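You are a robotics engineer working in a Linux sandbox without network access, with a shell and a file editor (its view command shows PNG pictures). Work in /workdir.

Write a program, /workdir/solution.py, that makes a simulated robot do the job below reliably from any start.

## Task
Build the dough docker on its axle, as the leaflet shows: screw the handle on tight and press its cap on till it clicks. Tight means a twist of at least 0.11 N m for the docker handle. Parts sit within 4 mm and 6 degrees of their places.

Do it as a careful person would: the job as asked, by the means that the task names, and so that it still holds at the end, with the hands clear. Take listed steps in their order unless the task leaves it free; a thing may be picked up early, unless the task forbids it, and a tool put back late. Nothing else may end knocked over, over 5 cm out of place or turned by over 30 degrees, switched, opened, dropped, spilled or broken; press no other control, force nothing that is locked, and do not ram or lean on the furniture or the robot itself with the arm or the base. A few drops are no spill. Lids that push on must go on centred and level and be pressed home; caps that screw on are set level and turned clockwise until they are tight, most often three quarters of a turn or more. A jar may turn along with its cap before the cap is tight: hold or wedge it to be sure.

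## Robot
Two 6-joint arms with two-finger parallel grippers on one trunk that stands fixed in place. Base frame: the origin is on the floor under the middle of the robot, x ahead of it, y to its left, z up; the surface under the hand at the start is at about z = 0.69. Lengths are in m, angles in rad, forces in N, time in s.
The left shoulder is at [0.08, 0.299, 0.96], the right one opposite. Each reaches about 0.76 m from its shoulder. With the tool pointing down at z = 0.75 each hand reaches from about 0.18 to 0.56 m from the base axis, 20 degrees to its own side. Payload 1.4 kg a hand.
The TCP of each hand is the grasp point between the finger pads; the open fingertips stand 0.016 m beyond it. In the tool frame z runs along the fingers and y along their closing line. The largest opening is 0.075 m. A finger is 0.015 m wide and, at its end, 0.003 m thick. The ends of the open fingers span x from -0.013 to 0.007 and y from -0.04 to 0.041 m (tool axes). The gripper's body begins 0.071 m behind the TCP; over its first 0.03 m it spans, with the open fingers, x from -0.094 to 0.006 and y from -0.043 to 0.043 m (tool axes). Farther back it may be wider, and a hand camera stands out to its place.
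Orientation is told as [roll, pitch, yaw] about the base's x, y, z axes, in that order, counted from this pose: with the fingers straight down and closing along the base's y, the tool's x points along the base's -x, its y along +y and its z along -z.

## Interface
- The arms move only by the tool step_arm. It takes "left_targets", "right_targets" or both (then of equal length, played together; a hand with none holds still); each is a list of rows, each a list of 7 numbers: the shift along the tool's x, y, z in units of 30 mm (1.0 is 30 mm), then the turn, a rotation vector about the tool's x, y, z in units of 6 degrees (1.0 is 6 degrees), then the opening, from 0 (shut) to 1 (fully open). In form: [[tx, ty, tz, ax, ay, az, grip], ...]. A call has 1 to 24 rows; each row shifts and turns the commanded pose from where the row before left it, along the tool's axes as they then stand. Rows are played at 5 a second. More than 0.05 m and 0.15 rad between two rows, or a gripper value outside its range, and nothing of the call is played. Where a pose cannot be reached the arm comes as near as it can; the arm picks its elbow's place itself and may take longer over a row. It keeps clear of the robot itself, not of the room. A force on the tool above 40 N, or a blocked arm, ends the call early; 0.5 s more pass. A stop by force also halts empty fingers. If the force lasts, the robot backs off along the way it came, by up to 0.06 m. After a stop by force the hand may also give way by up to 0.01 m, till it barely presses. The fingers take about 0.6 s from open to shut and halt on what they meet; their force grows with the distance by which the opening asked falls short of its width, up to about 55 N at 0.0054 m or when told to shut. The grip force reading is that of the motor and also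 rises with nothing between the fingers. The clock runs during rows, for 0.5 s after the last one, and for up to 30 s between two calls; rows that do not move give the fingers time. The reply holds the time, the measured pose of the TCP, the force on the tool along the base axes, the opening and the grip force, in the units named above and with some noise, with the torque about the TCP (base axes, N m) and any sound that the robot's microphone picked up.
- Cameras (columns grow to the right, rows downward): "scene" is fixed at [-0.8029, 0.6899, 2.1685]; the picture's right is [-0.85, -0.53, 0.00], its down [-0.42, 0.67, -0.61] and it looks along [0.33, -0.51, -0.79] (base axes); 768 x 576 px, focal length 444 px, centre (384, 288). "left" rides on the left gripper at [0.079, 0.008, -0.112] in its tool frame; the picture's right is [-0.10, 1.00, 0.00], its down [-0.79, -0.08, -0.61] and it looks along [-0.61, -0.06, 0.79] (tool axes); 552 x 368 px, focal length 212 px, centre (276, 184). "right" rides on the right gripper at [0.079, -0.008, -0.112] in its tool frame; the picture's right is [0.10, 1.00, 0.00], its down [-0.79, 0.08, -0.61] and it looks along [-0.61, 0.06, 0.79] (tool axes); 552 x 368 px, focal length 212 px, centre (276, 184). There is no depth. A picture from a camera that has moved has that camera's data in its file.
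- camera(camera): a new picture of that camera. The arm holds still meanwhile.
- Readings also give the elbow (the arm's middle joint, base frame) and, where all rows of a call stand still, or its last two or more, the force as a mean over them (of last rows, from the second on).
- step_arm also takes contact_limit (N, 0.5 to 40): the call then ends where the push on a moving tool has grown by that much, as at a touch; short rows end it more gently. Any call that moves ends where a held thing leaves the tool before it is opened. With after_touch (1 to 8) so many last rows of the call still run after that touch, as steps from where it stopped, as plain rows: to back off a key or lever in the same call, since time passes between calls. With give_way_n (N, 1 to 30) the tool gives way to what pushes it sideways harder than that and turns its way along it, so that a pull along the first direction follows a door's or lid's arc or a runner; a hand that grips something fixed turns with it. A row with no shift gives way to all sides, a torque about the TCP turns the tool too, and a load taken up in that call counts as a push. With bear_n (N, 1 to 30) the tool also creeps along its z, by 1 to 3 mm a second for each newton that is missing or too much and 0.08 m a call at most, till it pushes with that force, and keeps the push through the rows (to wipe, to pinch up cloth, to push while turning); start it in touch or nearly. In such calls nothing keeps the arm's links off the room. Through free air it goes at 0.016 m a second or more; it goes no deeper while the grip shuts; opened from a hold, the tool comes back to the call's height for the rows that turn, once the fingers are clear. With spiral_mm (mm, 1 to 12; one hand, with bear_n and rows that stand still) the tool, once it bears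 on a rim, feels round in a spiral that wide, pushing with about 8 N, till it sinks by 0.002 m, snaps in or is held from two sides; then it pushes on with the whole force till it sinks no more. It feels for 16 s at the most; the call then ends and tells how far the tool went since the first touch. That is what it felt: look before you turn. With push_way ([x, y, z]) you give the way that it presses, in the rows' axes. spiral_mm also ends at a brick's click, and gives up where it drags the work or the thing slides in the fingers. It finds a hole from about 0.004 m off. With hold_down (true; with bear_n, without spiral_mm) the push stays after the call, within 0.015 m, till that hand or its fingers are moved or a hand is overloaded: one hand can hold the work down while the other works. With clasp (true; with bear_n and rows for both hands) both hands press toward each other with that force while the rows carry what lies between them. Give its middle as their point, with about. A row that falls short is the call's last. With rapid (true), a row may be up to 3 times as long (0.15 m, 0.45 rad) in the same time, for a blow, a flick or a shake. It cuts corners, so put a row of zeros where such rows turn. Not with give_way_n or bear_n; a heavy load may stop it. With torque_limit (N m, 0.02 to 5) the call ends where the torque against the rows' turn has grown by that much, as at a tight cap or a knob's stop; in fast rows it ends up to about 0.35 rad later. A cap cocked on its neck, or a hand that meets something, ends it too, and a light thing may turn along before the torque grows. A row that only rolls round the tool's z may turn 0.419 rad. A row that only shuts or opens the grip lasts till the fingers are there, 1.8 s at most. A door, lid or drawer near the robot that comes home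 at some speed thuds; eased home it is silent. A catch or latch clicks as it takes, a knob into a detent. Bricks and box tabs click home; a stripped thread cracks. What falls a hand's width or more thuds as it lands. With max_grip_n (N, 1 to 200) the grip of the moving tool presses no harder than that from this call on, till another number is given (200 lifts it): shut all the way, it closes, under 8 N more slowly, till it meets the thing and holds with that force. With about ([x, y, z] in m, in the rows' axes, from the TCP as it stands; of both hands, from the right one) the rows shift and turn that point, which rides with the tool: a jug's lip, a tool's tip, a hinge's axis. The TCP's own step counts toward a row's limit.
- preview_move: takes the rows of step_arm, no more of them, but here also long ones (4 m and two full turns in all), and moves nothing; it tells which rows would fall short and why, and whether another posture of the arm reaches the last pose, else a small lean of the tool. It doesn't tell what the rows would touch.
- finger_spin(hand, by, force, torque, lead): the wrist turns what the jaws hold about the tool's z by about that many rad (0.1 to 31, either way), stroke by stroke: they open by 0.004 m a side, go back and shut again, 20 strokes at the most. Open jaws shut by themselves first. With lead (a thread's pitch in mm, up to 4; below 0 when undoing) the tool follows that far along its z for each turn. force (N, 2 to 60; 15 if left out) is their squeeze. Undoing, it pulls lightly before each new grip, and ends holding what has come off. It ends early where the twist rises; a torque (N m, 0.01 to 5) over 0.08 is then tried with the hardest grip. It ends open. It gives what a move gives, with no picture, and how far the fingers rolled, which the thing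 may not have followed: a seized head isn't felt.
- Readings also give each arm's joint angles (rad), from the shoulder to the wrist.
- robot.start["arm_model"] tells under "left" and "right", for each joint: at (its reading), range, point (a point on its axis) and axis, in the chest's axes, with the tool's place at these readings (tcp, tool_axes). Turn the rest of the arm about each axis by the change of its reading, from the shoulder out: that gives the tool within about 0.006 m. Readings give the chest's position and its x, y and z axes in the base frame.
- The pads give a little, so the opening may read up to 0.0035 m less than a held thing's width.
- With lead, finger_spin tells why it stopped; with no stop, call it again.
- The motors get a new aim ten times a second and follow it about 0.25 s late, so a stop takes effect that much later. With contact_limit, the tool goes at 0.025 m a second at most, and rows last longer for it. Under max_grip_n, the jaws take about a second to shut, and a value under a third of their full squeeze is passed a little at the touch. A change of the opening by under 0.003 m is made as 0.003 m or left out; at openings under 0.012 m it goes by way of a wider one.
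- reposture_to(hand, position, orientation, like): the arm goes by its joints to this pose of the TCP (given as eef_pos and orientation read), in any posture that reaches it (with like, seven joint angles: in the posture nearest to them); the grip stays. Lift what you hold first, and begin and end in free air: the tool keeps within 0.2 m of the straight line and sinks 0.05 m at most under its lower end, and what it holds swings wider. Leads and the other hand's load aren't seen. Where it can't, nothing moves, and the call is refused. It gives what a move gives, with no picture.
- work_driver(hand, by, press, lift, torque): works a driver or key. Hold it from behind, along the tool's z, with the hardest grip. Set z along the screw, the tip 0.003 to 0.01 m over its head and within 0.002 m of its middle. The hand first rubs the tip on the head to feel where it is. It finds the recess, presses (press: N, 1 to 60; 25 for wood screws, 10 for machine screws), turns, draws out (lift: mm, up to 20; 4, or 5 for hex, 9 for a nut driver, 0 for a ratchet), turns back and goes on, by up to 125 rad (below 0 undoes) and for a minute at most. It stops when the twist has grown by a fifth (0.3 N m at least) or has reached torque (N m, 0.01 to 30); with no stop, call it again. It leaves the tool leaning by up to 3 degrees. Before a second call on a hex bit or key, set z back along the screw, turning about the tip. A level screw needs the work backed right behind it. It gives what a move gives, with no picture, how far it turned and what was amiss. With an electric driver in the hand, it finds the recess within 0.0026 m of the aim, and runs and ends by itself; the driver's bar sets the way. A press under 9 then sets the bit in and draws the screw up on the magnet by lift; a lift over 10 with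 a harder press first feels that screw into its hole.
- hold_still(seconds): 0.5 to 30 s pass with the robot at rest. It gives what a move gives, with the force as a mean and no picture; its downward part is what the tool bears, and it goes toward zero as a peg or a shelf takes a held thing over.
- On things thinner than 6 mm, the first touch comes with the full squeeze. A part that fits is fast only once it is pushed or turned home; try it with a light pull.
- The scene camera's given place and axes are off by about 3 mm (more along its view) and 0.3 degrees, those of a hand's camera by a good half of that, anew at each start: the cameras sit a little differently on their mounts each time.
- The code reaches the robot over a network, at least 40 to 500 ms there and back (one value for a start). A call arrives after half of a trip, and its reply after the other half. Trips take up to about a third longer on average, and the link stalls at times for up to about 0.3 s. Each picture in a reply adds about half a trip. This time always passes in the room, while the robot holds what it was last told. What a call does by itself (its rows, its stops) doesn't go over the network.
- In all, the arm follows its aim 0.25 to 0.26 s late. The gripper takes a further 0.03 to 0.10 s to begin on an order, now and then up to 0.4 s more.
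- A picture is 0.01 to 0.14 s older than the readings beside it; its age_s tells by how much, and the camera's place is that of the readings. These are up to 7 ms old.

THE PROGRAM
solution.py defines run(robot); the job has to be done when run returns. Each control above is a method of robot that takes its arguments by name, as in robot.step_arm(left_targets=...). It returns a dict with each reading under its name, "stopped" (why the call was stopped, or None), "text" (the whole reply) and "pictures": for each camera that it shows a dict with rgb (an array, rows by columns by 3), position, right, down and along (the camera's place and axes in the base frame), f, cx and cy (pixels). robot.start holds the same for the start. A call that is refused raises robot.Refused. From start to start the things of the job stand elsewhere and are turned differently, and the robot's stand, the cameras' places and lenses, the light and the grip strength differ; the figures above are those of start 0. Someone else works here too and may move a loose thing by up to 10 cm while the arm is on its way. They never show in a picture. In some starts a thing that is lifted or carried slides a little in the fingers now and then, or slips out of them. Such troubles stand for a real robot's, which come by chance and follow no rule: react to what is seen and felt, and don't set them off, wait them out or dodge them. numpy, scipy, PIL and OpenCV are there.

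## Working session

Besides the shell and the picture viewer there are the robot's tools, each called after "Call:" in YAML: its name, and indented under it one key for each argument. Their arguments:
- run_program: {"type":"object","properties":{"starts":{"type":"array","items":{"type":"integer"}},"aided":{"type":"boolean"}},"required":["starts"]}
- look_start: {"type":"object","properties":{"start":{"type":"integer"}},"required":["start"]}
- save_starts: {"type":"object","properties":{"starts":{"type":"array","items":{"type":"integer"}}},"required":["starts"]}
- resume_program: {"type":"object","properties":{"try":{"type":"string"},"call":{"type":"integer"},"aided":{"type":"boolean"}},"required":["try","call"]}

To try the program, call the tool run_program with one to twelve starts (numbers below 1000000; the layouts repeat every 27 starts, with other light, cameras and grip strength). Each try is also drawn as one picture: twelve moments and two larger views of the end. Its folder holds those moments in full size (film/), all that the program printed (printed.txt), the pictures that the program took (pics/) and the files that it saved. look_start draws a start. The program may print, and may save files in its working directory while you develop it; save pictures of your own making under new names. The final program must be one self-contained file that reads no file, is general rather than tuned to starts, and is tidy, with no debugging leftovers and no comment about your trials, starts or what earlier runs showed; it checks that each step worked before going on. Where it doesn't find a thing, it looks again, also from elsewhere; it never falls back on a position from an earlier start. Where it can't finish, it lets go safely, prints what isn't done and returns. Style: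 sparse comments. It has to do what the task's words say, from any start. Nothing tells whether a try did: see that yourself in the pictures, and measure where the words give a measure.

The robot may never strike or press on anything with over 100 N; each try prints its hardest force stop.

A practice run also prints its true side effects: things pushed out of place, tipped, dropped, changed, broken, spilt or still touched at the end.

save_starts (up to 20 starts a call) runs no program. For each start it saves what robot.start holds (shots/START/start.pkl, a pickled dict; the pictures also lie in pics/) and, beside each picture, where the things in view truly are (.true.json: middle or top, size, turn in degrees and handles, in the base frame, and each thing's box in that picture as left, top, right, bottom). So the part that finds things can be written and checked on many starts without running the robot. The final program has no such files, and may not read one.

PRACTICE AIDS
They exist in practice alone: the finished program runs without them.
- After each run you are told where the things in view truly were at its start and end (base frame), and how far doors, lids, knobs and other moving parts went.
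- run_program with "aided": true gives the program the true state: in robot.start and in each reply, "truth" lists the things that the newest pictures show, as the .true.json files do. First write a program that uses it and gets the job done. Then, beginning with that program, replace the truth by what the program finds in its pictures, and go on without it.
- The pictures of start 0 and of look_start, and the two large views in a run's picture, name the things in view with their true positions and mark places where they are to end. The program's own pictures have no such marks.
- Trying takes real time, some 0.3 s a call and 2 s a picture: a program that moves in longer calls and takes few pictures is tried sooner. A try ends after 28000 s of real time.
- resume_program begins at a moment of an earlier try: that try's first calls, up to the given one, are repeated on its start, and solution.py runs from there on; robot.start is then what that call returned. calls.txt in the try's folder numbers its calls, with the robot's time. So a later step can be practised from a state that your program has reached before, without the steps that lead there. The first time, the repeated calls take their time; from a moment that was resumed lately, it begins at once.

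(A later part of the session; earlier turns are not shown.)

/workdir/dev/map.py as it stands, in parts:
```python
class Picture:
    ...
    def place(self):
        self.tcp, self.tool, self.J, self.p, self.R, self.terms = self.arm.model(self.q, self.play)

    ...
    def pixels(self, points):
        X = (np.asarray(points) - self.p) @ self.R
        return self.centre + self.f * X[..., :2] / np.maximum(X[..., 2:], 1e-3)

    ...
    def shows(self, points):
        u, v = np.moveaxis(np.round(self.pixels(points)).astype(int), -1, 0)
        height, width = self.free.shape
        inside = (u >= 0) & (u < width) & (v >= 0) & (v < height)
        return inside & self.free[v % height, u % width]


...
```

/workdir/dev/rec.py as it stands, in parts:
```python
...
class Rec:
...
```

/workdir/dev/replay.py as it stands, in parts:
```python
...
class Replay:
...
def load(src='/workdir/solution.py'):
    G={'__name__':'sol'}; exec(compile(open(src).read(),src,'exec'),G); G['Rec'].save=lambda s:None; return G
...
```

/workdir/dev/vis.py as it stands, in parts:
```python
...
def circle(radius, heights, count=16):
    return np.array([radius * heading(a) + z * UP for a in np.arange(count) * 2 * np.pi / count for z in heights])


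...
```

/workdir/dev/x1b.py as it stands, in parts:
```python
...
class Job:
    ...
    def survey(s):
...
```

```bash
cd /workdir; cat dev/room.py dev/rec.py dev/replay.py dev/pics.py
```

```text
def hand_balls(width):
    """Centres (tool axes) and radii of balls that cover the hand, fingertips first."""
    finger = np.array([[0.001, 0.002, 0.012, 0.005], [-0.005, 0.006, -0.008, 0.011], [-0.012, 0.014, -0.032, 0.02],
                       [-0.018, 0.02, -0.058, 0.022], [-0.045, 0.01, -0.06, 0.018]]) + [0, width / 2, 0, 0]
    half = np.vstack([finger, [[x, 0.028, -0.086, 0.018] for x in (-0.08, -0.045, -0.01)]])
    body = [[-0.044, 0, -0.12, 0.045], [-0.044, 0, -0.17, 0.045], [0.03, 0, -0.12, 0.03], [0.088, 0, -0.125, 0.032]]
    return np.vstack([np.stack([half, half * [1, -1, 1, 1]], 1).reshape(-1, 4), body])


def arm_balls(arm, q, width):
    """Balls over the hand, its load and the forearm: true centres, centres as read, and radii."""
    hand = np.vstack([hand_balls(width)] + ([arm.held.ball()] if arm.held else []))
    read, read_axes, _, P = arm.chain(q)
    p, R = arm.model(q)[:2]
    forearm = [P[4], P[3], 0.7 * P[3] + 0.3 * P[2], 0.4 * P[3] + 0.6 * P[2]]
    return (np.vstack([p + hand[:, :3] @ R.T, forearm]), np.vstack([read + hand[:, :3] @ read_axes.T, forearm]),
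            np.r_[hand[:, 3], [0.05] * 4])


def outside(*sides):
    """Distance from a box or post, given the distances beyond each pair of its sides."""
    sides = np.stack(np.broadcast_arrays(*sides), -1)
    return norm(np.maximum(sides, 0)) + np.minimum(sides.max(-1), 0)


class Room:
    """What the arms must keep clear of, and routes round it."""

    TUCKED = np.array([-0.15, 1.7, 1.2])

    def __init__(self, arms):
        self.arms, self.posts, self.axle = arms, {}, None

    def gaps(self, arm, q, width=None, but=()):
        """Each ball's distance from the posts, the leaflet and the robot itself; then its height over the board."""
        centres, read, radii = arm_balls(arm, q, width or (arm.width if arm.held else arm.grip * OPENING))
        x, y, z = read.T
        gaps = [outside(x - 0.145, np.abs(y) - 0.47, np.abs(z - 0.845) - 0.045), np.hypot(x + 0.08, y) - 0.05,
                outside(np.hypot(x - 0.06, np.abs(y) - 0.3) - 0.055, np.abs(z - 0.95) - 0.06)]
        x, y, z = centres.T
        gaps += [outside(np.hypot(x - p[0], y - p[1]) - radius, z - top)
                 for name, (p, radius, top) in self.posts.items() if name not in but]
        if self.axle is not None:
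            x, y, z = (centres - [self.axle[0] + 0.225, self.axle[1], BOARD]).T
            gaps += [np.max([0.45 * z - 0.89 * x, np.abs(y) - 0.21, z - 0.26], 0), 0.2 - x]
        other = self.arms[arm is self.arms[0]]
        if not np.array_equal(other.covered[0], other.q):
            other.covered = (other.q, *arm_balls(other, other.q, other.width))
        gaps.append((norm(centres[:, None] - other.covered[1]) - other.covered[3]).min(1) - 0.015)
        return np.min(gaps, 0) - radii, centres[:, 2] - radii - BOARD

    def clearance(self, arm, q, **how):
        return min(g.min() for g in self.gaps(arm, q, **how))

    def route(self, arm, start, goal):
        """Corners of a short clear way in joint space, or None."""
        ends = [(q, self.clearance(arm, q) - 0.003) for q in (start, goal)]

        def clear(q):
            return self.clearance(arm, q) > min([0.025] + [gap + 0.06 * norm(q - end) for end, gap in ends])

        def passable(a, b):
            return all(clear(q) for q in np.linspace(a, b, int(np.abs(b - a).max() / 0.05) + 2))

        def length(*corners):
            return norm(np.diff(corners, axis=0) * [1, 1, 1, 0.3, 0.3, 0.3]).sum()

        if passable(start, goal):
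            return [start, goal]
        dice = np.random.default_rng(0)
        vias = start + (goal - start) * np.clip(dice.uniform(-0.3, 1.3, (240, 1)), 0, 1)
        vias[:, 1:4] += dice.uniform(0, 1, (240, 1)) * (self.TUCKED - vias[:, 1:4])
        vias += dice.normal(size=vias.shape) * [0.2, 0.15, 0.25, 0.2, 0.1, 0.1]
        vias = np.clip(vias, arm.limits[:, 0] + 0.1, arm.limits[:, 1] - 0.1)
        outs, backs = [], []
        for via in sorted(vias, key=lambda q: length(start, q, goal)):
            if via[2] < 0.5 or not clear(via):
                continue
            out, back = passable(via, start), passable(via, goal)
            if out and back:
                return [start, via, goal]
            outs += [via] * out
            backs += [via] * back
        pairs = sorted(((a, b) for a in outs for b in backs), key=lambda pair: length(start, *pair, goal))
        return next(([start, a, b, goal] for a, b in pairs[:300] if passable(a, b)), None)

    def travel(self, arm, goal):
        corners = self.route(arm, arm.q, goal)
        if corners is None:
            raise Trouble('no clear way')
        path = []
        for a, b in zip(corners, corners[1:]):
            count = int(np.abs(b - a).max() / 0.055) + 2
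            path += [a + (b - a) * (0.6 * t + 0.4 * t * t * (3 - 2 * t)) for t in np.arange(1, count + 1) / count] + [b]
        if not arm.follow(path):
            raise Trouble('the arm was stopped on its way')
        if np.abs(arm.q - goal).max() > 0.03:
            arm.follow(np.linspace(arm.q, goal, 5)[1:])


import pickle, time
class Rec:
    def __init__(s, robot):
        s._r=robot; s.start=robot.start; s.Refused=robot.Refused; s.log=[('start',{},robot.start)]; s.n=0; s.out=open('notes.txt','w')
    def __getattr__(s,n):
        f=getattr(s._r,n)
        def g(**kw):
            r=f(**kw); s.n+=1; k=dict(r)
            if r.get('pictures'):
                k['pictures']={a:dict(c,rgb=cv2.imencode('.png',c['rgb'])[1]) for a,c in r['pictures'].items()}
            if 'truth' in r and r['truth']: s.truth=r['truth']
            s.log.append((n,kw,k))
            if r.get('stopped'): s.note('STOP',n,r['stopped'])
            extra=[l for l in r.get('text','').split('\n') if l and not l.startswith(('clock','left_','right_','chest','left joints','right joints'))]
            if extra and n!='camera': s.note('TEXT',n,' | '.join(extra))
            return r
        return g
    def note(s,*a):
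        with np.printoptions(precision=4,suppress=True,linewidth=200):
            print('[%d]'%s.n,*[round(float(x),4) if isinstance(x,(float,np.floating)) else x for x in a],file=s.out,flush=True)
    def save(s):
        pickle.dump(s.log,open('log.pkl','wb'))
"""replay.py RUN [upto]: runs solution.py against the logged replies (as long as the calls agree)."""
import sys,pickle,numpy as np,cv2
class End(BaseException): pass
class Replay:
    class Refused(Exception): pass
    def __init__(s,run,upto=1e9):
        s.L=pickle.load(open(run+'/log.pkl','rb')); s.start=s.L[0][2]; s.i=0; s.upto=upto
    def __getattr__(s,n):
        def g(**kw):
            s.i+=1
            if s.i>=len(s.L) or s.i>s.upto: raise End('end of log')
            m,k,r=s.L[s.i]
            if m!=n: raise End('call %d differs: %s, logged %s'%(s.i,n,m))
            r=dict(r)
            if r.get('pictures'): r['pictures']={a:dict(c,rgb=cv2.imdecode(c['rgb'],1)) for a,c in r['pictures'].items()}
            return r
        return g
def load(src='/workdir/solution.py'):
    G={'__name__':'sol'}; exec(compile(open(src).read(),src,'exec'),G); G['Rec'].save=lambda s:None; return G
if __name__=='__main__':
    import os,glob
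    run=glob.glob('/workdir/runs/%s*'%sys.argv[1])[0]; os.chdir('/tmp'); G=load()
    try: G['run'](Replay(run,int(sys.argv[2]) if len(sys.argv)>2 else 1e9))
    except End as e: print(e)
"""pics.py RUN out cols scale l,t,r,b calls...: montage of logged pictures (turned upright)."""
import sys,pickle,glob,cv2,numpy as np
run=glob.glob('/workdir/runs/%s*'%sys.argv[1])[0]; L=pickle.load(open(run+'/log.pkl','rb'))
cols=int(sys.argv[3]); sc=float(sys.argv[4]); l,t,r,b=map(int,sys.argv[5].split(',')); ims=[]; ids=[]
for a in sys.argv[6:]:
    if '-' in a: x,y=map(int,a.split('-')); ids+=range(x,min(y+1,len(L)))
    else: ids.append(int(a))
for i in ids:
    if L[i][0]!='camera': continue
    for k,c in L[i][2]['pictures'].items():
        im=cv2.imdecode(c['rgb'],1)[t:b,l:r][::-1,::-1,::-1]
        im=cv2.resize(np.ascontiguousarray(im),None,fx=sc,fy=sc,interpolation=cv2.INTER_CUBIC)
        cv2.putText(im,'%d%s'%(i,k[0]),(3,14),0,0.5,(0,255,255),1); ims.append(im)
while len(ims)%cols: ims.append(ims[0]*0)
cv2.imwrite(sys.argv[2],np.vstack([np.hstack(ims[i:i+cols]) for i in range(0,len(ims),cols)]))
```

```bash
cd /workdir; cat dev/x1b.py dev/x3.py
```

```text
NM={'pin wheel':'wheel','spacer ring':'spacer','end flange':'flange','handle cap':'cap'}
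PINCH = np.array([0.0005, 0, 0.0135])
class Held:
    def __init__(s, kind, p, up): s.kind, s.p, s.up = kind, p, up
    def ball(s): return [*s.p, reach_of(s.kind)]
class Job:
    def __init__(s, robot):
        s.robot=robot; s.note=robot.note
        s.left, s.right = s.arms = [Arm(robot,'left'), Arm(robot,'right')]
        s.map=Map(s.arms); s.room=Room(s.arms); s.T={}
        s.truth(robot.start)
    def truth(s, r):
        for t in r.get('truth') or []:
            s.T.setdefault((t['name'],str(t['centre'])),t)
    def look(s, arm, most=40, near=None):
        pic=arm.shoot(); s.truth(s.robot.log[-1][2])
        finds=find_parts(pic,most,near)
        if arm.held: finds=[f for f in finds if norm(f.uv-pic.pixels(pic.tcp+pic.tool@arm.held.p))>45]
        pairs=s.map.match(pic,finds)
        for i,f in enumerate(finds):
            m=pairs.get(i) or s.map.add(f.kind,f.p)
            m.hits+=1; m.spin=f.spin
            pic.seen.append((m,f.uv,0.15+0.6*f.misfit))
        s.map.pictures.append(pic); s.map.adjust(3 if len(s.map.pictures)<15 else 1)
        s.note('look',arm.side,len(finds),'new',len(finds)-len(pairs),'err',np.round(pic.error.std(),2) if finds else '')
        return pic
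    def tell(s,*names):
        for t in s.robot.log[-1][2].get('truth') or []:
            if t['name'] in names: s.note('   truth',t['name'],t['centre'],'yaw',t['yaw'],'tilt',t['tilt'],t['foot_top_z'])
    def survey(s):
        for arm in s.arms:
            s.room.travel(arm,np.r_[arm.q[0],Room.TUCKED,1.57,0])
            s.room.travel(arm,np.r_[-0.5,Room.TUCKED,1.57,0])
        for arm in s.arms:
            sg=1 if arm.side=='left' else -1
            for az,r,z,dy,lean in [(0.35,0.27,1.0,0,0.15),(0.1,0.36,0.99,0.4,0.4),(-0.3,0.25,0.98,-0.3,0.05),(-0.45,0.36,0.99,0.4,0.4),(-0.85,0.3,1.0,-0.2,0.2),(-0.8,0.4,1.0,0.5,0.45),(-0.4,0.33,0.99,-0.6,0.35)]:
                q=arm.solve(np.r_[(arm.base+r*heading(sg*az))[:2],z],tool(sg*(az+dy),lean))
                if q is None: s.note('noik',az); continue
                s.room.travel(arm,q); s.note('q err',(arm.q-q)*1e3); s.look(arm)
            s.room.travel(arm,np.r_[-0.5,Room.TUCKED,1.57,0])
        for m in s.map.marks:
            tt=[t for t in s.T.values() if NM.get(t['name'])==m.kind]
            if not tt: continue
            t=min(tt,key=lambda t:norm(m.p-t['centre']))
            s.note(m.kind,m.hits,m.p,(m.p-t['centre'])*1e3)
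            if norm(m.p-t['centre'])<0.03 and m.hits>1:
                m.prior[:2]=t['centre'][:2]; m.spread[:2]=0.0004
        s.map.adjust(4)
        ax=[t for t in s.T.values() if t['name']=='docker axle']
        s.note(ax)
        if ax: s.axle=np.r_[ax[0]['centre'][:2],0.919]
        else:
            fl=max([t['centre'] for t in s.T.values() if t['name']=='end flange'],key=lambda c:c[1]); s.axle=np.array([fl[0]+0.105,fl[1]-0.035,0.919])
        s.room.axle=s.axle; s.room.posts={'axle':(s.axle,0.03,0.92),'block':(s.axle,0.055,0.75),'handle':(s.axle+[0.075,-0.325,0],0.02,0.775)}
    def stance(s,arm,mark,lean):
        best=None; out=mark.p-arm.base; az=np.arctan2(out[1],out[0]); width=min(2*reach_of(mark.kind)+0.016,OPENING)
        for yaw in az+np.arange(-12,13)*0.15:
            if mark.kind=='wheel': yaw+=wrap(mark.spin+PIN_PITCH/2-yaw,PIN_PITCH)
            R=tool(yaw,lean); q=arm.solve(mark.p-R@PINCH,R)
            if q is None: continue
            q2=arm.solve(mark.p-R@PINCH+0.05*UP,R,q)
            if q2 is None: continue
            c=min(s.room.gaps(arm,k,width)[0].min() for k in (q,q2))
            sc=min(c,0.03)-0.005*abs(yaw-az)
            if best is None or sc>best[0]: best=(sc,yaw,q2,width)
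        return best
    def pick(s,arm,mark,lean,force=35):
        sc,yaw,q,width=s.stance(arm,mark,lean); R=tool(yaw,lean)
        s.note('pick',mark.kind,mark.p,'yaw',yaw,'score',sc)
        arm.grip=width/OPENING; s.room.travel(arm,q); s.look(arm,5,mark.p)
        if mark.kind=='wheel': yaw+=wrap(mark.spin+PIN_PITCH/2-yaw,PIN_PITCH); R=tool(yaw,lean)
        arm.follow(arm.line(mark.p-R@PINCH+0.016*UP,R)); s.look(arm,4,mark.p)
        p,A=arm.pose(); s.note('hover err',(p+A@PINCH-mark.p-0.016*UP)*1e3,turn_of(A@R.T)*1e3)
        arm.follow(arm.line(mark.p-R@PINCH-0.003*UP,R,step=0.005),pressing=True)
        p,A=arm.pose(); s.note('down err',(p+A@PINCH-mark.p)*1e3,turn_of(A@R.T)*1e3,arm.force)
        pic=arm.shoot()
        arm.jaws(0,max_grip_n=force)
        p,A=arm.pose(); s.note('shut',arm.width,arm.reply[arm.side+'_grip_force'],(p+A@PINCH-mark.p)*1e3,arm.force)
        mark.here=False
        loc=(mark.p-p)@A; loc[1]=0
        arm.held=Held(mark.kind,loc,A.T@rot([0,0,mark.spin]))
        arm.follow(arm.line(p+0.05*UP,A))
        s.held(arm)
    def held(s,arm):
        pic=arm.shoot(); h=arm.held
        for fr in (2,3,5):
            f=Find(pic,h.kind,pic.tcp+pic.tool@h.p,pic.tool@h.up,fr)
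            s.note('held',fr,'q',f.misfit,'d',((f.p-pic.tcp)@pic.tool-h.p)*1e3,'p',f.p,'up',f.up[:,2],'spin',f.spin)
            if fr==2: new=(f.p-pic.tcp)@pic.tool
        for t in s.robot.log[-1][2].get('truth') or []:
            if t['centre'][2]>0.725 and NM.get(t['name'])==h.kind: s.note('   truth',t['centre'],t['yaw'],t['tilt'])
        h.p=new; return pic
    def thread(s,arm,yaw,off=(0,0,0)):
        h=arm.held; up=h.up[:,2]
        lean=np.arctan2(-up[0],-up[2]); R=tool(yaw,lean); R=rot(np.cross(R@up,UP))@R
        aim=s.axle+off+(SHAPES[h.kind][2]/2+0.005)*UP
        s.room.travel(arm,arm.solve(aim-R@h.p+0.03*UP,R))
        arm.follow(arm.line(aim-R@h.p,R))
        s.held(arm)
        for i in range(5):
            p,A=arm.pose(); e=aim-p-A@h.p; s.note('over',e*1e3,turn_of(A@R.T)*1e3)
            if norm(e[:2])<0.0005: break
            arm.nudge(e*[1,1,0])
        s.held(arm); s.tell('docker axle')
        for dz in (0.008,0.016,0.03,0.07):
            p,A=arm.pose()
            arm.follow(arm.line(aim-A@h.p-dz*UP,A,step=0.004),pressing=True)
            p,A=arm.pose(); e=p+A@h.p-aim+dz*UP; s.note('down',dz,e*1e3,arm.force)
            s.held(arm); s.tell('docker axle')
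            if e[2]>0.006: s.note('JAM'); break
        arm.jaws(min(2*reach_of(h.kind)+0.014,OPENING)); arm.held=None
        p,A=arm.pose()
        arm.follow(arm.line(p-0.05*heading(yaw)+0.01*UP,A)); arm.shoot()
        for t in s.robot.log[-1][2].get('truth') or []:
            if t['centre'][2]>0.725: s.note('   after',t['name'],t['centre'],t['yaw'],t['tilt'])
SHAPES['handle']=(0.018,0,0.07)
HG=np.array([-0.004,0,0.0])
def tr(j,name):
    for n,k,r in j.robot.log[::-1]:
        for t in r.get('truth') or []:
            if t['name']==name: return t
def grab(j,arm,c,yaw,lean):
    R=tool(yaw,lean); arm.grip=0.05/OPENING; j.room.posts['handle']=(c,0.018,0.775)
    j.room.travel(arm,arm.solve(c-R@HG+0.075*UP-0.02*heading(yaw),R)); j.look(arm,6)
    arm.follow(arm.line(c-R@HG+0.02*UP-0.02*heading(yaw),R)); j.look(arm,6)
    arm.follow(arm.line(c-R@HG,R)); j.look(arm,6)
    p,A=arm.pose(); j.note('at handle',(p+A@HG-c)*1e3)
    arm.jaws(0,max_grip_n=35); j.room.posts.pop('handle')
    p,A=arm.pose(); loc=(c-p)@A; j.note('shut',arm.width,loc*1e3); loc[1]=0
    arm.held=Held('handle',loc,A.T@rot([0,0,yaw]))
    arm.follow(arm.line(p+0.04*UP,A)); arm.shoot(); j.tell('docker handle'); p,A=arm.pose(); j.note('think',p+A@loc)
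def state(j,a,tag):
    p,A=a.pose(); j.note(tag,'p',p+A@HG,'yaw',np.degrees(np.arctan2(A[1,1],A[0,1])-np.pi/2).round(1),'F',a.force,'T',a.torque,'w',a.width)
def run(robot):
    robot=Rec(robot)
    try:
        j=Job(robot); j.survey(); L,Rt=j.arms
        c=np.array(tr(j,'docker handle')['centre'])
        grab(j,Rt,c,0,0.4)
        spot=np.array([0.31,-0.07,0.737]); h=Rt.held; R=tool(np.pi/4,0.4)
        j.room.travel(Rt,Rt.solve(spot-R@h.p+0.04*UP,R)); j.look(Rt,6)
        Rt.follow(Rt.line(spot-R@h.p-0.002*UP,R,step=0.005),pressing=True); state(j,Rt,'set')
        Rt.jaws(0.05); Rt.held=None; p,A=Rt.pose(); Rt.follow(Rt.line(p+0.07*UP,A)); j.look(Rt,6); j.tell('docker handle')
        t=tr(j,'docker handle'); c=np.array(t['centre']); j.room.posts['handle']=(c,0.018,0.775)
        j.room.travel(Rt,np.r_[-0.5,Room.TUCKED,1.57,0])
        yaw=-np.pi/4+wrap(np.radians(t['yaw'])+np.pi/4,np.pi/2); lean=0.4
        grab(j,L,c,yaw,lean); h=L.held; a=L
        y0=0.3; R=tool(y0,lean); aim=j.axle+0.041*UP
        j.room.travel(a,a.solve(aim-R@h.p+0.02*UP,R)); j.look(a,6)
        a.follow(a.line(aim-R@h.p,R)); j.look(a,6)
        for i in range(5):
            p,A=a.pose(); e=aim-p-A@h.p; j.note('over',e*1e3,turn_of(A@R.T)*1e3)
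            if norm(e[:2])<0.0007: break
            a.nudge(e*[1,1,0])
        a.shoot(); j.tell('docker handle','docker axle')
        for dz in (0.006,0.011,0.016,0.021):
            p,A=a.pose(); a.follow(a.line(aim-A@h.p-dz*UP,A,step=0.003),pressing=True); state(j,a,'down %g'%dz)
            a.shoot(); j.tell('docker handle','docker axle')
        p,A=a.pose(); z0=(p+A@h.p)[2]
        def arc(y1,y2,z,n):
            path=[]; q=a.q
            for yaw in y1+(y2-y1)*np.arange(1,n+1)/n:
                R=tool(yaw,lean); q=a.solve(np.r_[j.axle[:2],z]-R@h.p,R,q); path.append(q)
            return path
        def yawnow():
            A=a.pose()[1]; return wrap(np.arctan2(A[1,1],A[0,1])-np.pi/2)
        for k in range(34):
            z=z0-k*0.0003
            ok=a.follow(arc(y0,y0-np.pi/2,z-0.001,19),pressing=True,torque_limit=0.18); state(j,a,'stroke %d'%k)
            if not ok or k%4==0: a.shoot(); j.tell('docker handle','docker axle')
            if not ok: break
            a.jaws(0.052); a.lead=np.clip(a.lead,-a.band,a.band); a.follow(arc(y0-np.pi/2,y0,z,18)); a.jaws(0)
        def twist(n):
            R=a.pose()[1]
            for i in range(n):
                y=yawnow(); p,A=a.pose(); q=a.q; c=p+A@h.p; path=[]
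                for d in (0.01,0.02):
                    Z=rot([0,0,-d]); q=a.solve(c+Z@(p-c),Z@A,q); path.append(q)
                a.send(a.rows([k+a.lead for k in path]+[path[-1]+a.lead]*2,0.0)); a.lead=path[-1]+a.lead-a.q
                state(j,a,'twist %d'%i); j.note('     lead',a.lead*1e3)
                if i%3==2: a.shoot(); j.tell('docker handle','docker axle')
        twist(3)
        a.jaws(0.052); a.held=None; a.lead=np.clip(a.lead,-a.band,a.band); state(j,a,'open'); p,A=a.pose(); ye=yawnow()
        a.follow(a.line(p-0.04*heading(ye)+0.03*UP,A)); a.shoot(); j.tell('docker handle','docker axle')
        t=tr(j,'docker handle'); top=np.r_[t['centre'][:2],t['foot_top_z'][1]]; hy=np.radians(t['yaw'])
        j.room.posts['axle']=(j.axle,0.03,top[2]); m=j.map.of('cap')[0]; m.p[2]=0.7095; m.prior[2]=0.7095
        j.pick(a,m,0.4); c=a.held
        R=tool(-np.pi/4,0.45); aim=top+0.012*UP
        up=c.up[:,2]; R=tool(-np.pi/4,np.arctan2(-up[0],-up[2]))
        j.room.travel(a,a.solve(aim-R@c.p+0.015*UP,R)); a.follow(a.line(aim-R@c.p,R)); j.held(a)
        for i in range(5):
            p,A=a.pose(); e=aim-p-A@c.p; j.note('over',e*1e3,turn_of(A@R.T)*1e3)
            if norm(e[:2])<0.0007: break
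            a.nudge(e*[1,1,0])
        for dz in (0.006,0.01,0.014,0.018):
            p,A=a.pose(); a.follow(a.line(aim-A@c.p-dz*UP,A,step=0.003),pressing=True); state(j,a,'cap down %g'%dz)
            a.shoot(); j.tell('handle cap','docker handle')
        a.follow(a.line(*a.pose()),pressing=True)
        a.jaws(0.05); a.held=None; a.lead=np.clip(a.lead,-a.band,a.band); p,A=a.pose(); a.follow(a.line(p+0.03*UP,A)); a.shoot(); j.tell('handle cap','docker handle')
        a.jaws(0); R=tool(-np.pi/4,0.4); TIP=np.array([0.003,0,0.017]); ct=np.r_[top[:2],top[2]+0.006]
        a.follow(a.line(ct+0.004*UP-R@TIP,R)); a.shoot()
        for f in (5,10,15,20,25,30):
            A=a.pose()[1]; a.send([[0.0]*7]*8,bear_n=f,push_way=[float(x) for x in -UP@A]); state(j,a,'bear %d'%f); a.shoot(); j.tell('handle cap','docker handle')
        a.lead=np.zeros(6); p,A=a.pose(); a.follow(a.line(p+0.03*UP,A)); a.jaws(0.052); a.shoot(); j.tell('handle cap','docker handle')
        y=y0+wrap(hy-y0+np.pi/4,np.pi/2)-np.pi/4; R=tool(y,lean); cen=top-0.04*UP
        a.follow(a.line(cen-R@h.p-0.03*heading(y)+0.05*UP,R)); a.follow(a.line(cen-R@h.p,R)); a.jaws(0,max_grip_n=200); twist(36)
    except Exception:
        import traceback; robot.note(traceback.format_exc())
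    finally:
        robot.save(); print(' '*2500)
```

View /workdir/start0/pics/000_scene.png

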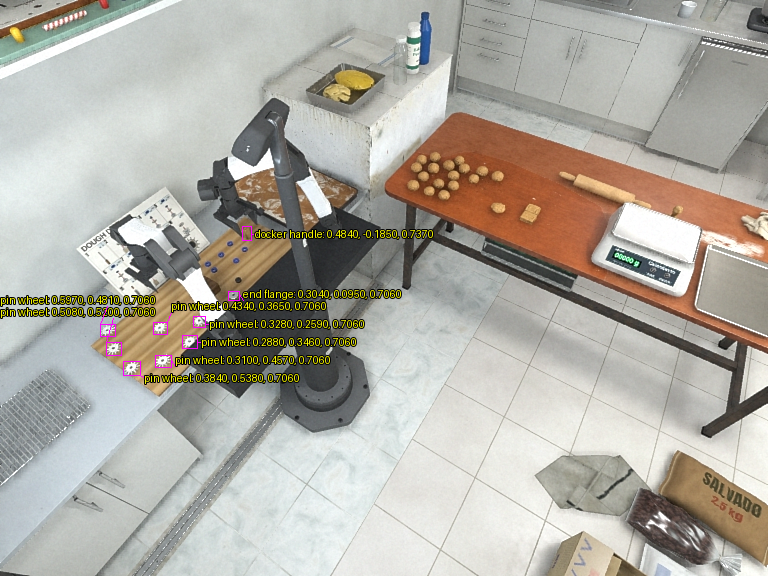

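```bash
cd /workdir; ls runs; ls runs/010*; head -c 5000 runs/010*/notes.txt; cat /tmp/t4.py; python3 - <<'E'
import json
t=json.load(open('shots/0/pics/000_right.true.json')) if __import__('os').path.exists('shots/0/pics/000_right.true.json') else None
print(json.dumps(t)[:3000])
E
ls shots/0 shots/0/pics
```

```text
003_start0
004_start0
005_start0
005_start1
005_start3
006_start0
007_start0
008_start0
009_start1
010_start27
011_start27
012_start27
013_start27
calls.txt
film
film.png
log.pkl
notes.txt
pics
printed.txt
solution.py
[5] q err [ 1.7882 -2.8374 -8.4665  2.3262 -5.6638 -4.1589]
[6] look left 7 new 7 err 0.0
[7] q err [  0.4156   7.0409 -12.1432  10.5739  15.2116   5.9199]
[8] look left 4 new 0 err 0.11
[9] q err [  0.0943 -13.5322  13.5032  -0.5347  16.4697   4.148 ]
[10] look left 9 new 5 err 0.05
[11] q err [-1.7218  6.9699  1.8313 -4.0018 -0.0401 -3.2893]
[12] look left 7 new 4 err 0.05
[13] q err [ 2.491  -1.7326 -1.8658  4.1306  1.8331 -1.0519]
[14] look left 7 new 0 err 0.04
[15] q err [-5.3071  4.8921 -3.6459 -1.0345 -8.0459 -1.4974]
[16] look left 6 new 0 err 0.05
[18] q err [  4.326  -14.2461  10.1837  -5.7517   5.0811   3.4564]
[19] look left 6 new 0 err 0.16
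[21] q err [ 1.3945  1.704  -0.4083  2.6088 -4.6167 16.2206]
[22] look right 3 new 0 err 0.01
[23] q err [-3.6501  2.7469 -9.6813 -0.5484 10.8088  8.7255]
[24] look right 0 new 0 err 
[25] q err [  3.6525 -13.2706   5.0987   5.152   -0.0091  -6.9405]
[26] look right 6 new 0 err 0.44
[27] q err [-2.9678  8.9119 -0.9567 -4.8237  2.5832 -0.3371]
[28] look right 6 new 0 err 0.05
[29] q err [ 3.0392 -4.539  -6.2174  5.7495 -2.8433  2.1188]
[30] look right 9 new 0 err 0.09
[31] q err [ 3.9141  8.9122 -0.5036 -0.3579  3.5985  0.7588]
[32] look right 10 new 0 err 0.18
[34] q err [ -3.6485 -11.3427   7.5946   2.1574  -6.9812  -5.2192]
[35] look right 8 new 0 err 0.1
[36] wheel 3 [0.289  0.3452 0.7065] [ 0.9775 -0.8323  0.5044]
[36] wheel 1 [0.3115 0.4567 0.7065] [ 1.486  -0.26    0.5001]
[36] wheel 3 [0.3284 0.2576 0.7065] [ 0.4117 -1.4315  0.5272]
[36] wheel 4 [0.4357 0.3634 0.7065] [ 1.6578 -1.5845  0.4901]
[36] wheel 2 [0.3863 0.5382 0.7065] [2.2709 0.2118 0.5071]
[36] wheel 3 [0.5107 0.5187 0.7065] [ 2.6663 -1.2942  0.497 ]
[36] wheel 2 [0.6    0.4791 0.7065] [ 2.9623 -1.8879  0.4956]
[36] flange 3 [0.304  0.1733 0.7065] [ 0.0342 -1.7429  0.4753]
[36] flange 6 [0.3037 0.0934 0.7065] [-0.2516 -1.6447  0.4848]
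[36] spacer 9 [0.4702 0.0372 0.706 ] [-0.7789 -2.8299  0.0169]
[36] spacer 8 [0.5182 0.0269 0.706 ] [-0.8092 -3.0959 -0.0183]
[36] spacer 10 [ 0.4278 -0.0525  0.706 ] [-1.1598 -2.5082  0.0085]
[36] spacer 9 [ 0.5079 -0.043   0.706 ] [-1.0927 -3.0468 -0.0378]
[36] spacer 10 [ 0.4421 -0.1225  0.706 ] [-1.8537 -2.5099  0.0195]
[36] spacer 8 [ 0.5219 -0.113   0.706 ] [-2.1065 -2.9823 -0.0096]
[36] []
[36] pick flange [0.304  0.1749 0.7065] yaw -0.7729 score 0.0178
[39] look left 3 new 0 err 2.72
[41] look left 1 new 0 err 0.63
[41] hover err [ 6.4806 -4.4353  2.0884] [ -6.0504 -11.03    -1.0918]
[42] down err [ 2.4938 -2.3318  0.7555] [-2.6296 -5.3166 -2.0082] [-0.7  0.6  6.6]
[44] shut 0.0384 32.5 [ 3.0166 -3.0219  0.9113] [-0.9 -0.9  4.8]
[46] held 2 q 0.5436 d [-1.0333 -0.5265  0.4494] p [0.3118 0.1695 0.7621] up [-0.0194  0.0092  0.9998] spin 0.0
[46] held 3 q 0.5432 d [-0.66   -0.5284 -0.1989] p [0.3114 0.17   0.7625] up [-0.0194  0.0092  0.9998] spin 0.0
[46] held 5 q 0.5119 d [-2.8196 -0.5575  3.4322] p [0.3139 0.1675 0.7601] up [-0.0457  0.0478  0.9978] spin 0.0
[46]    truth [0.312, 0.17, 0.763] -89.0 1
[46] TROUBLE no clear way
[47] pick wheel [0.3839 0.5381 0.7065] yaw 0.6361 score 0.03
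[50] look left 0 new 0 err 
[52] look left 0 new 0 err 
[52] hover err [-0.849  -1.4242 -0.9073] [-6.2982  3.4122 -2.8337]
[53] down err [ 2.2176  1.2671 -0.1544] [ 8.0708 -8.0168 -6.728 ] [-1.3 -1.   1.4]
[55] shut 0.043 32.0 [3.5053 3.4416 2.3768] [-2.  -2.   6.1]
[57] held 2 q 0.8369 d [ 0.0134 -2.043  -0.0219] p [0.3831 0.5364 0.7525] up [0.0011 0.0014 1.    ] spin 0.1317
[57] held 3 q 0.8375 d [-3.0746 -2.4775  5.1371] p [0.3873 0.5389 0.749 ] up [0.0011 0.0014 1.    ] spin 0.1363
[57] held 5 q 0.7896 d [ 3.3396 -1.5579 -5.9965] p [0.3784 0.5335 0.7566] up [ 0.1831 -0.0975  0.9782] spin 0.1426
[57]    truth [0.384, 0.534, 0.755] -98.0 11
[61] held 2 q 0.8485 d [ 0.9161 -4.9516 -0.4442] p [0.4055 0.1357 0.9274] up [-0.0009 -0.0038  1.    ] spin -0.0784
[61] held 3 q 0.8412 d [-6.8397 -6.0012 14.1649] p [0.414  0.1259 0.9171] up [-0.0009 -0.0038  1.    ] spin -0.0239
[61] held 5 q 0.7769 d [ 2.9056 -2.8792 -3.9355] p [0.4046 0.1395 0.9298] up [-0.0692 -0.1922  0.9789] spin 0.0209
[61]    truth [0.406, 0.137, 0.929] -179.0 12
[61] over [2.7288 3.2027 1.7832] [ 4.8109 -0.2346  2.0435]
[62] over [0.0485 0.3064 1.3975] [-0.8578 -2.9291 15.0869]
[63] held 2 q 0.8203 d [-0.6243 -1.5024  0.2646] p [0.4083 0.1372 0.9277] up [-0.0033  0.0019  1.    ] spin 0.3582
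[63] held 3 q 0.8194 d [-7.3477 -2.4226 12.9736] p [0.4158 0.1287 0.9189] up [-0.0033  0.0019  1.    ] spin 0.4044
[63] held 5 q 0.7528 d [-0.1399  0.754  -0.9094] p [0.4092 0.1394 0.9286] up [-0.1085 -0.1452  0.9834] spin 0.5119
[63]    truth [0.408, 0.14, 0.93] -178.0 12
[64] down 0.008 [-1.7757 -0.9852 -0.2772] [-0.2 -0.3  1.8]
[65] held 2 q 0.7993 d [-0.2038 -0.4078  0.087 ] p [0.4066 0.1376 0.9209] up [-0.0025 -0.0001  1.    ] spin 0.3315
[65] held 3 q 0.7948 d [-4.0385 -1.425   7.5364] p [0.4106 0.1323 0.9156] up [-0.0025 -0.0001  1.    ] spin 0.3443
[65] held 5 q 0.7118 d [ 0.6313  2.3024 -1.52  ] p [0.4075 0.import pickle,re,sys,glob,json
sys.path.insert(0,'/workdir/dev'); from replay import *
G=load(); globals().update({k:v for k,v in G.items() if k[0]!='_'})
class Rb: pass
def layout(st):
    T={}
    for s in [k for k in range(29) if k%27==st]:
      for f in glob.glob(f'/workdir/shots/{s}/pics/*.true.json'):
        for t in json.load(open(f))['things']: T[str(np.round(t['centre'],2))]=t
    T=list(T.values()); fl=max([t['centre'] for t in T if t['name']=='end flange'],key=lambda c:c[1])
    return T,np.array([fl[0]+0.105,fl[1]-0.035,0.919])
if __name__=='__main__':
  for st in range(27):
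    rb=Rb(); rb.start=pickle.load(open(f'/workdir/shots/{st}/start.pkl','rb')); T,axle=layout(st)
    arms=[Arm(rb,'left'),Arm(rb,'right')]; room=Room(arms); room.axle=axle
    for a in arms: a.q=np.r_[-0.6,Room.TUCKED,1.57,0]
    room.posts={'axle':(axle,0.029,0.92),'block':(axle,0.05,0.75),'handle':(axle+[0.075,-0.325,0],0.018,0.775)}
    def best(a,p,lean,w):
        out=p-a.base; az=np.arctan2(out[1],out[0]); b=-9
        for yaw in az+np.arange(-9,10)*0.21:
            R=tool(yaw,lean); q=a.solve(p-R@PINCH,R)
            if q is None: continue
            q2=a.solve(p-R@PINCH+0.04*UP,R,q)
            if q2 is None: continue
            b=max(b,min(room.gaps(a,k,w)[0].min() for k in (q,q2)))
            if b>0.02: break
        return b
    o=''
    for t in T:
        k=NM.get(t['name'])
        if not k: continue
        p=np.array(t['centre']); w=min(0.075,2*reach_of(k)+0.014)
        if best(arms[0],p,0.4,w)>0.012: continue
        L=[best(arms[0],p,l,w) for l in (0.0,0.2,0.4,0.6)]; R=[best(arms[1],p,l,w) for l in (0.0,0.2,0.4,0.6)]
        if k=='spacer' and max(R)>0.015: o+=' s'; continue
        o+='\n   %s %s rel %s L %s R %s'%(k,p[:2],(p-axle)[:2].round(3),[int(max(x*1e3,-99)) for x in L],[int(max(x*1e3,-99)) for x in R])
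    print(st,axle[:2].round(3),len(T),o)
{"time_s": 0.0, "things": [{"name": "end flange", "centre": [0.304, 0.175, 0.706], "size": [0.04, 0.038, 0.009], "yaw": -90.0, "tilt": 0, "foot_top_z": [0.702, 0.711], "box": [387, 99, 412, 122]}, {"name": "pin wheel", "centre": [0.328, 0.259, 0.706], "size": [0.056, 0.056, 0.009], "yaw": 154.0, "tilt": 0, "foot_top_z": [0.702, 0.711], "box": [420, 112, 452, 140]}, {"name": "spacer ring", "centre": [0.519, 0.03, 0.706], "size": [0.026, 0.025, 0.008], "yaw": -56.0, "tilt": 0, "foot_top_z": [0.702, 0.71], "box": [297, 187, 307, 197]}, {"name": "pin wheel", "centre": [0.384, 0.538, 0.706], "size": [0.056, 0.056, 0.009], "yaw": -97.0, "tilt": 0, "foot_top_z": [0.702, 0.711], "box": [529, 152, 552, 174]}, {"name": "spacer ring", "centre": [0.509, -0.04, 0.706], "size": [0.026, 0.025, 0.008], "yaw": -22.0, "tilt": 0, "foot_top_z": [0.702, 0.71], "box": [268, 181, 279, 191]}, {"name": "pin wheel", "centre": [0.508, 0.52, 0.706], "size": [0.056, 0.056, 0.009], "yaw": 39.0, "tilt": 0, "foot_top_z": [0.702, 0.711], "box": [482, 195, 509, 211]}, {"name": "spacer ring", "centre": [0.524, -0.11, 0.706], "size": [0.026, 0.025, 0.008], "yaw": 12.0, "tilt": 0, "foot_top_z": [0.702, 0.71], "box": [239, 184, 250, 194]}, {"name": "pin wheel", "centre": [0.597, 0.481, 0.706], "size": [0.056, 0.056, 0.009], "yaw": 92.0, "tilt": 0, "foot_top_z": [0.702, 0.711], "box": [447, 219, 470, 232]}, {"name": "spacer ring", "centre": [0.471, 0.04, 0.706], "size": [0.026, 0.025, 0.008], "yaw": 120.0, "tilt": 0, "foot_top_z": [0.702, 0.71], "box": [304, 171, 316, 182]}, {"name": "pin wheel", "centre": [0.434, 0.365, 0.706], "size": [0.056, 0.056, 0.009], "yaw": 63.0, "tilt": 0, "foot_top_z": [0.702, 0.711], "box": [440, 165, 469, 185]}, {"name": "spacer ring", "centre":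 [0.429, -0.05, 0.706], "size": [0.026, 0.025, 0.008], "yaw": 80.0, "tilt": 0, "foot_top_z": [0.702, 0.71], "box": [266, 151, 278, 163]}, {"name": "pin wheel", "centre": [0.31, 0.457, 0.706], "size": [0.056, 0.056, 0.009], "yaw": -11.0, "tilt": 0, "foot_top_z": [0.702, 0.711], "box": [522, 113, 552, 141]}, {"name": "spacer ring", "centre": [0.444, -0.12, 0.706], "size": [0.026, 0.025, 0.008], "yaw": 114.0, "tilt": 0, "foot_top_z": [0.702, 0.71], "box": [234, 155, 246, 166]}, {"name": "pin wheel", "centre": [0.288, 0.346, 0.706], "size": [0.056, 0.056, 0.009], "yaw": -82.0, "tilt": 0, "foot_top_z": [0.702, 0.711], "box": [475, 95, 513, 125]}, {"name": "end flange", "centre": [0.304, 0.095, 0.706], "size": [0.04, 0.038, 0.009], "yaw": 148.0, "tilt": 0, "foot_top_z": [0.702, 0.711], "box": [345, 94, 369, 118]}, {"name": "docker handle", "centre": [0.484, -0.185, 0.737], "size": [0.027, 0.027, 0.07], "yaw": -90.0, "tilt": 0, "foot_top_z": [0.702, 0.772]}]}
shots/0:
pics
start.pkl

shots/0/pics:
000_left.json
000_left.png
000_left.true.json
000_right.json
000_right.png
000_right.true.json
000_scene.json
000_scene.png
000_scene.true.json
```

```bash
cd /workdir; python3 dev/pics.py 013 /tmp/v106.png 3 1 0,0,552,368 10 12 14 16 19 26 28 30 32 35 38 40
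```

```text
(no output)
```

View /tmp/v106.png

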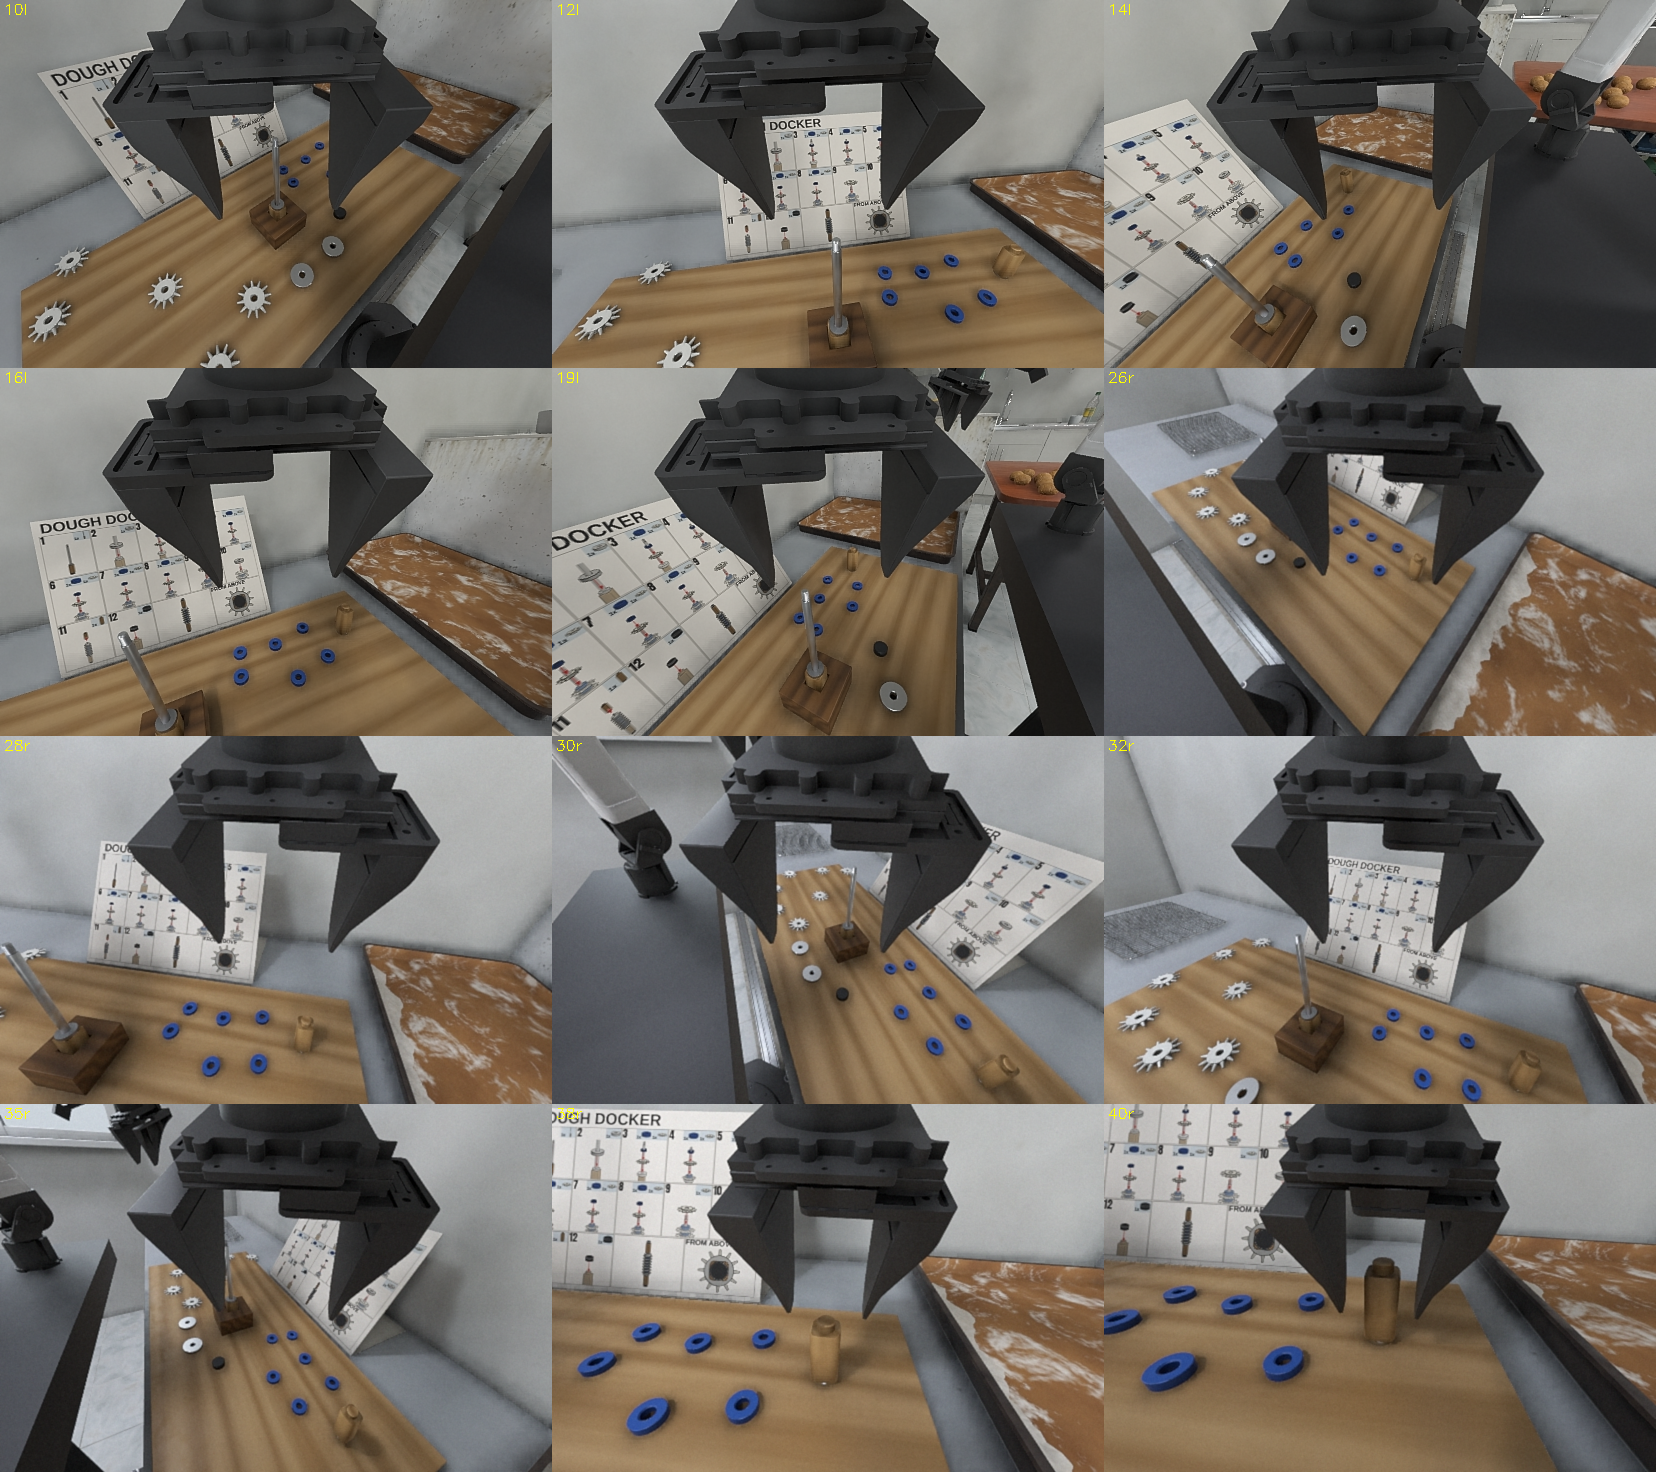

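```bash
cd /workdir; cat > dev/crops.py <<'E'
"""crops.py helpers: montage of crops."""
import cv2,numpy as np
def crop(rgb,uv,half=40,scale=4,tag='',marks=()):
    u,v=np.round(uv).astype(int); im=cv2.copyMakeBorder(np.clip(rgb,0,255).astype(np.uint8),400,400,400,400,0)
    u=int(np.clip(u,-300,800)); v=int(np.clip(v,-300,650))
    im=im[v+400-half:v+400+half,u+400-half:u+400+half]
    im=cv2.resize(im,None,fx=scale,fy=scale,interpolation=cv2.INTER_CUBIC)
    for m in marks:
        pts,col=m
        for p in np.atleast_2d(pts):
            x,y=(p-[u-half,v-half]+0.5)*scale
            if abs(x)<1e4 and abs(y)<1e4: cv2.circle(im,(int(x),int(y)),1,col,-1)
    im=np.ascontiguousarray(im[::-1,::-1,::-1]); cv2.putText(im,tag,(3,14),0,0.45,(0,255,255),1); return im
def sheet(ims,cols,out):
    ims=list(ims)
    while len(ims)%cols: ims.append(ims[0]*0)
    cv2.imwrite(out,np.vstack([np.hstack(ims[i:i+cols]) for i in range(0,len(ims),cols)]))
E
cat > /tmp/t5.py <<'E'
import sys,pickle,glob; sys.path.insert(0,'/workdir/dev'); from replay import *; from crops import *
G=load(); globals().update({k:v for k,v in G.items() if k[0]!='_'})
run=glob.glob('/workdir/runs/013*')[0]
rb=Rec(Replay(run,36)) 
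import os; os.chdir('/tmp')
rb=Rec(Replay(run,36)); j=Job(rb); j.survey()
c=np.array([0.484,-0.185,0.737]); ims=[]
for i,p in enumerate(j.map.pictures):
    p.place()
    if p.shows(c): ims.append(crop(p.rgb,p.pixels(c),32,4,'%d'%i))
for i,p in enumerate(j.map.pictures):
    if p.shows(j.axle): ims.append(crop(p.rgb,p.pixels(j.axle),32,4,'%d'%i,[(p.pixels(j.axle),(255,0,0))]))
for i,p in enumerate(j.map.pictures):
    b=np.r_[j.axle[:2],0.76]
    if p.shows(b): ims.append(crop(p.rgb,p.pixels(b),64,2,'%d'%i,[(p.pixels(b),(255,0,0))]))
sheet(ims,6,'/tmp/v107.png')
E
python3 /tmp/t5.py; rm -f notes.txt
```

```text
(no output)
```

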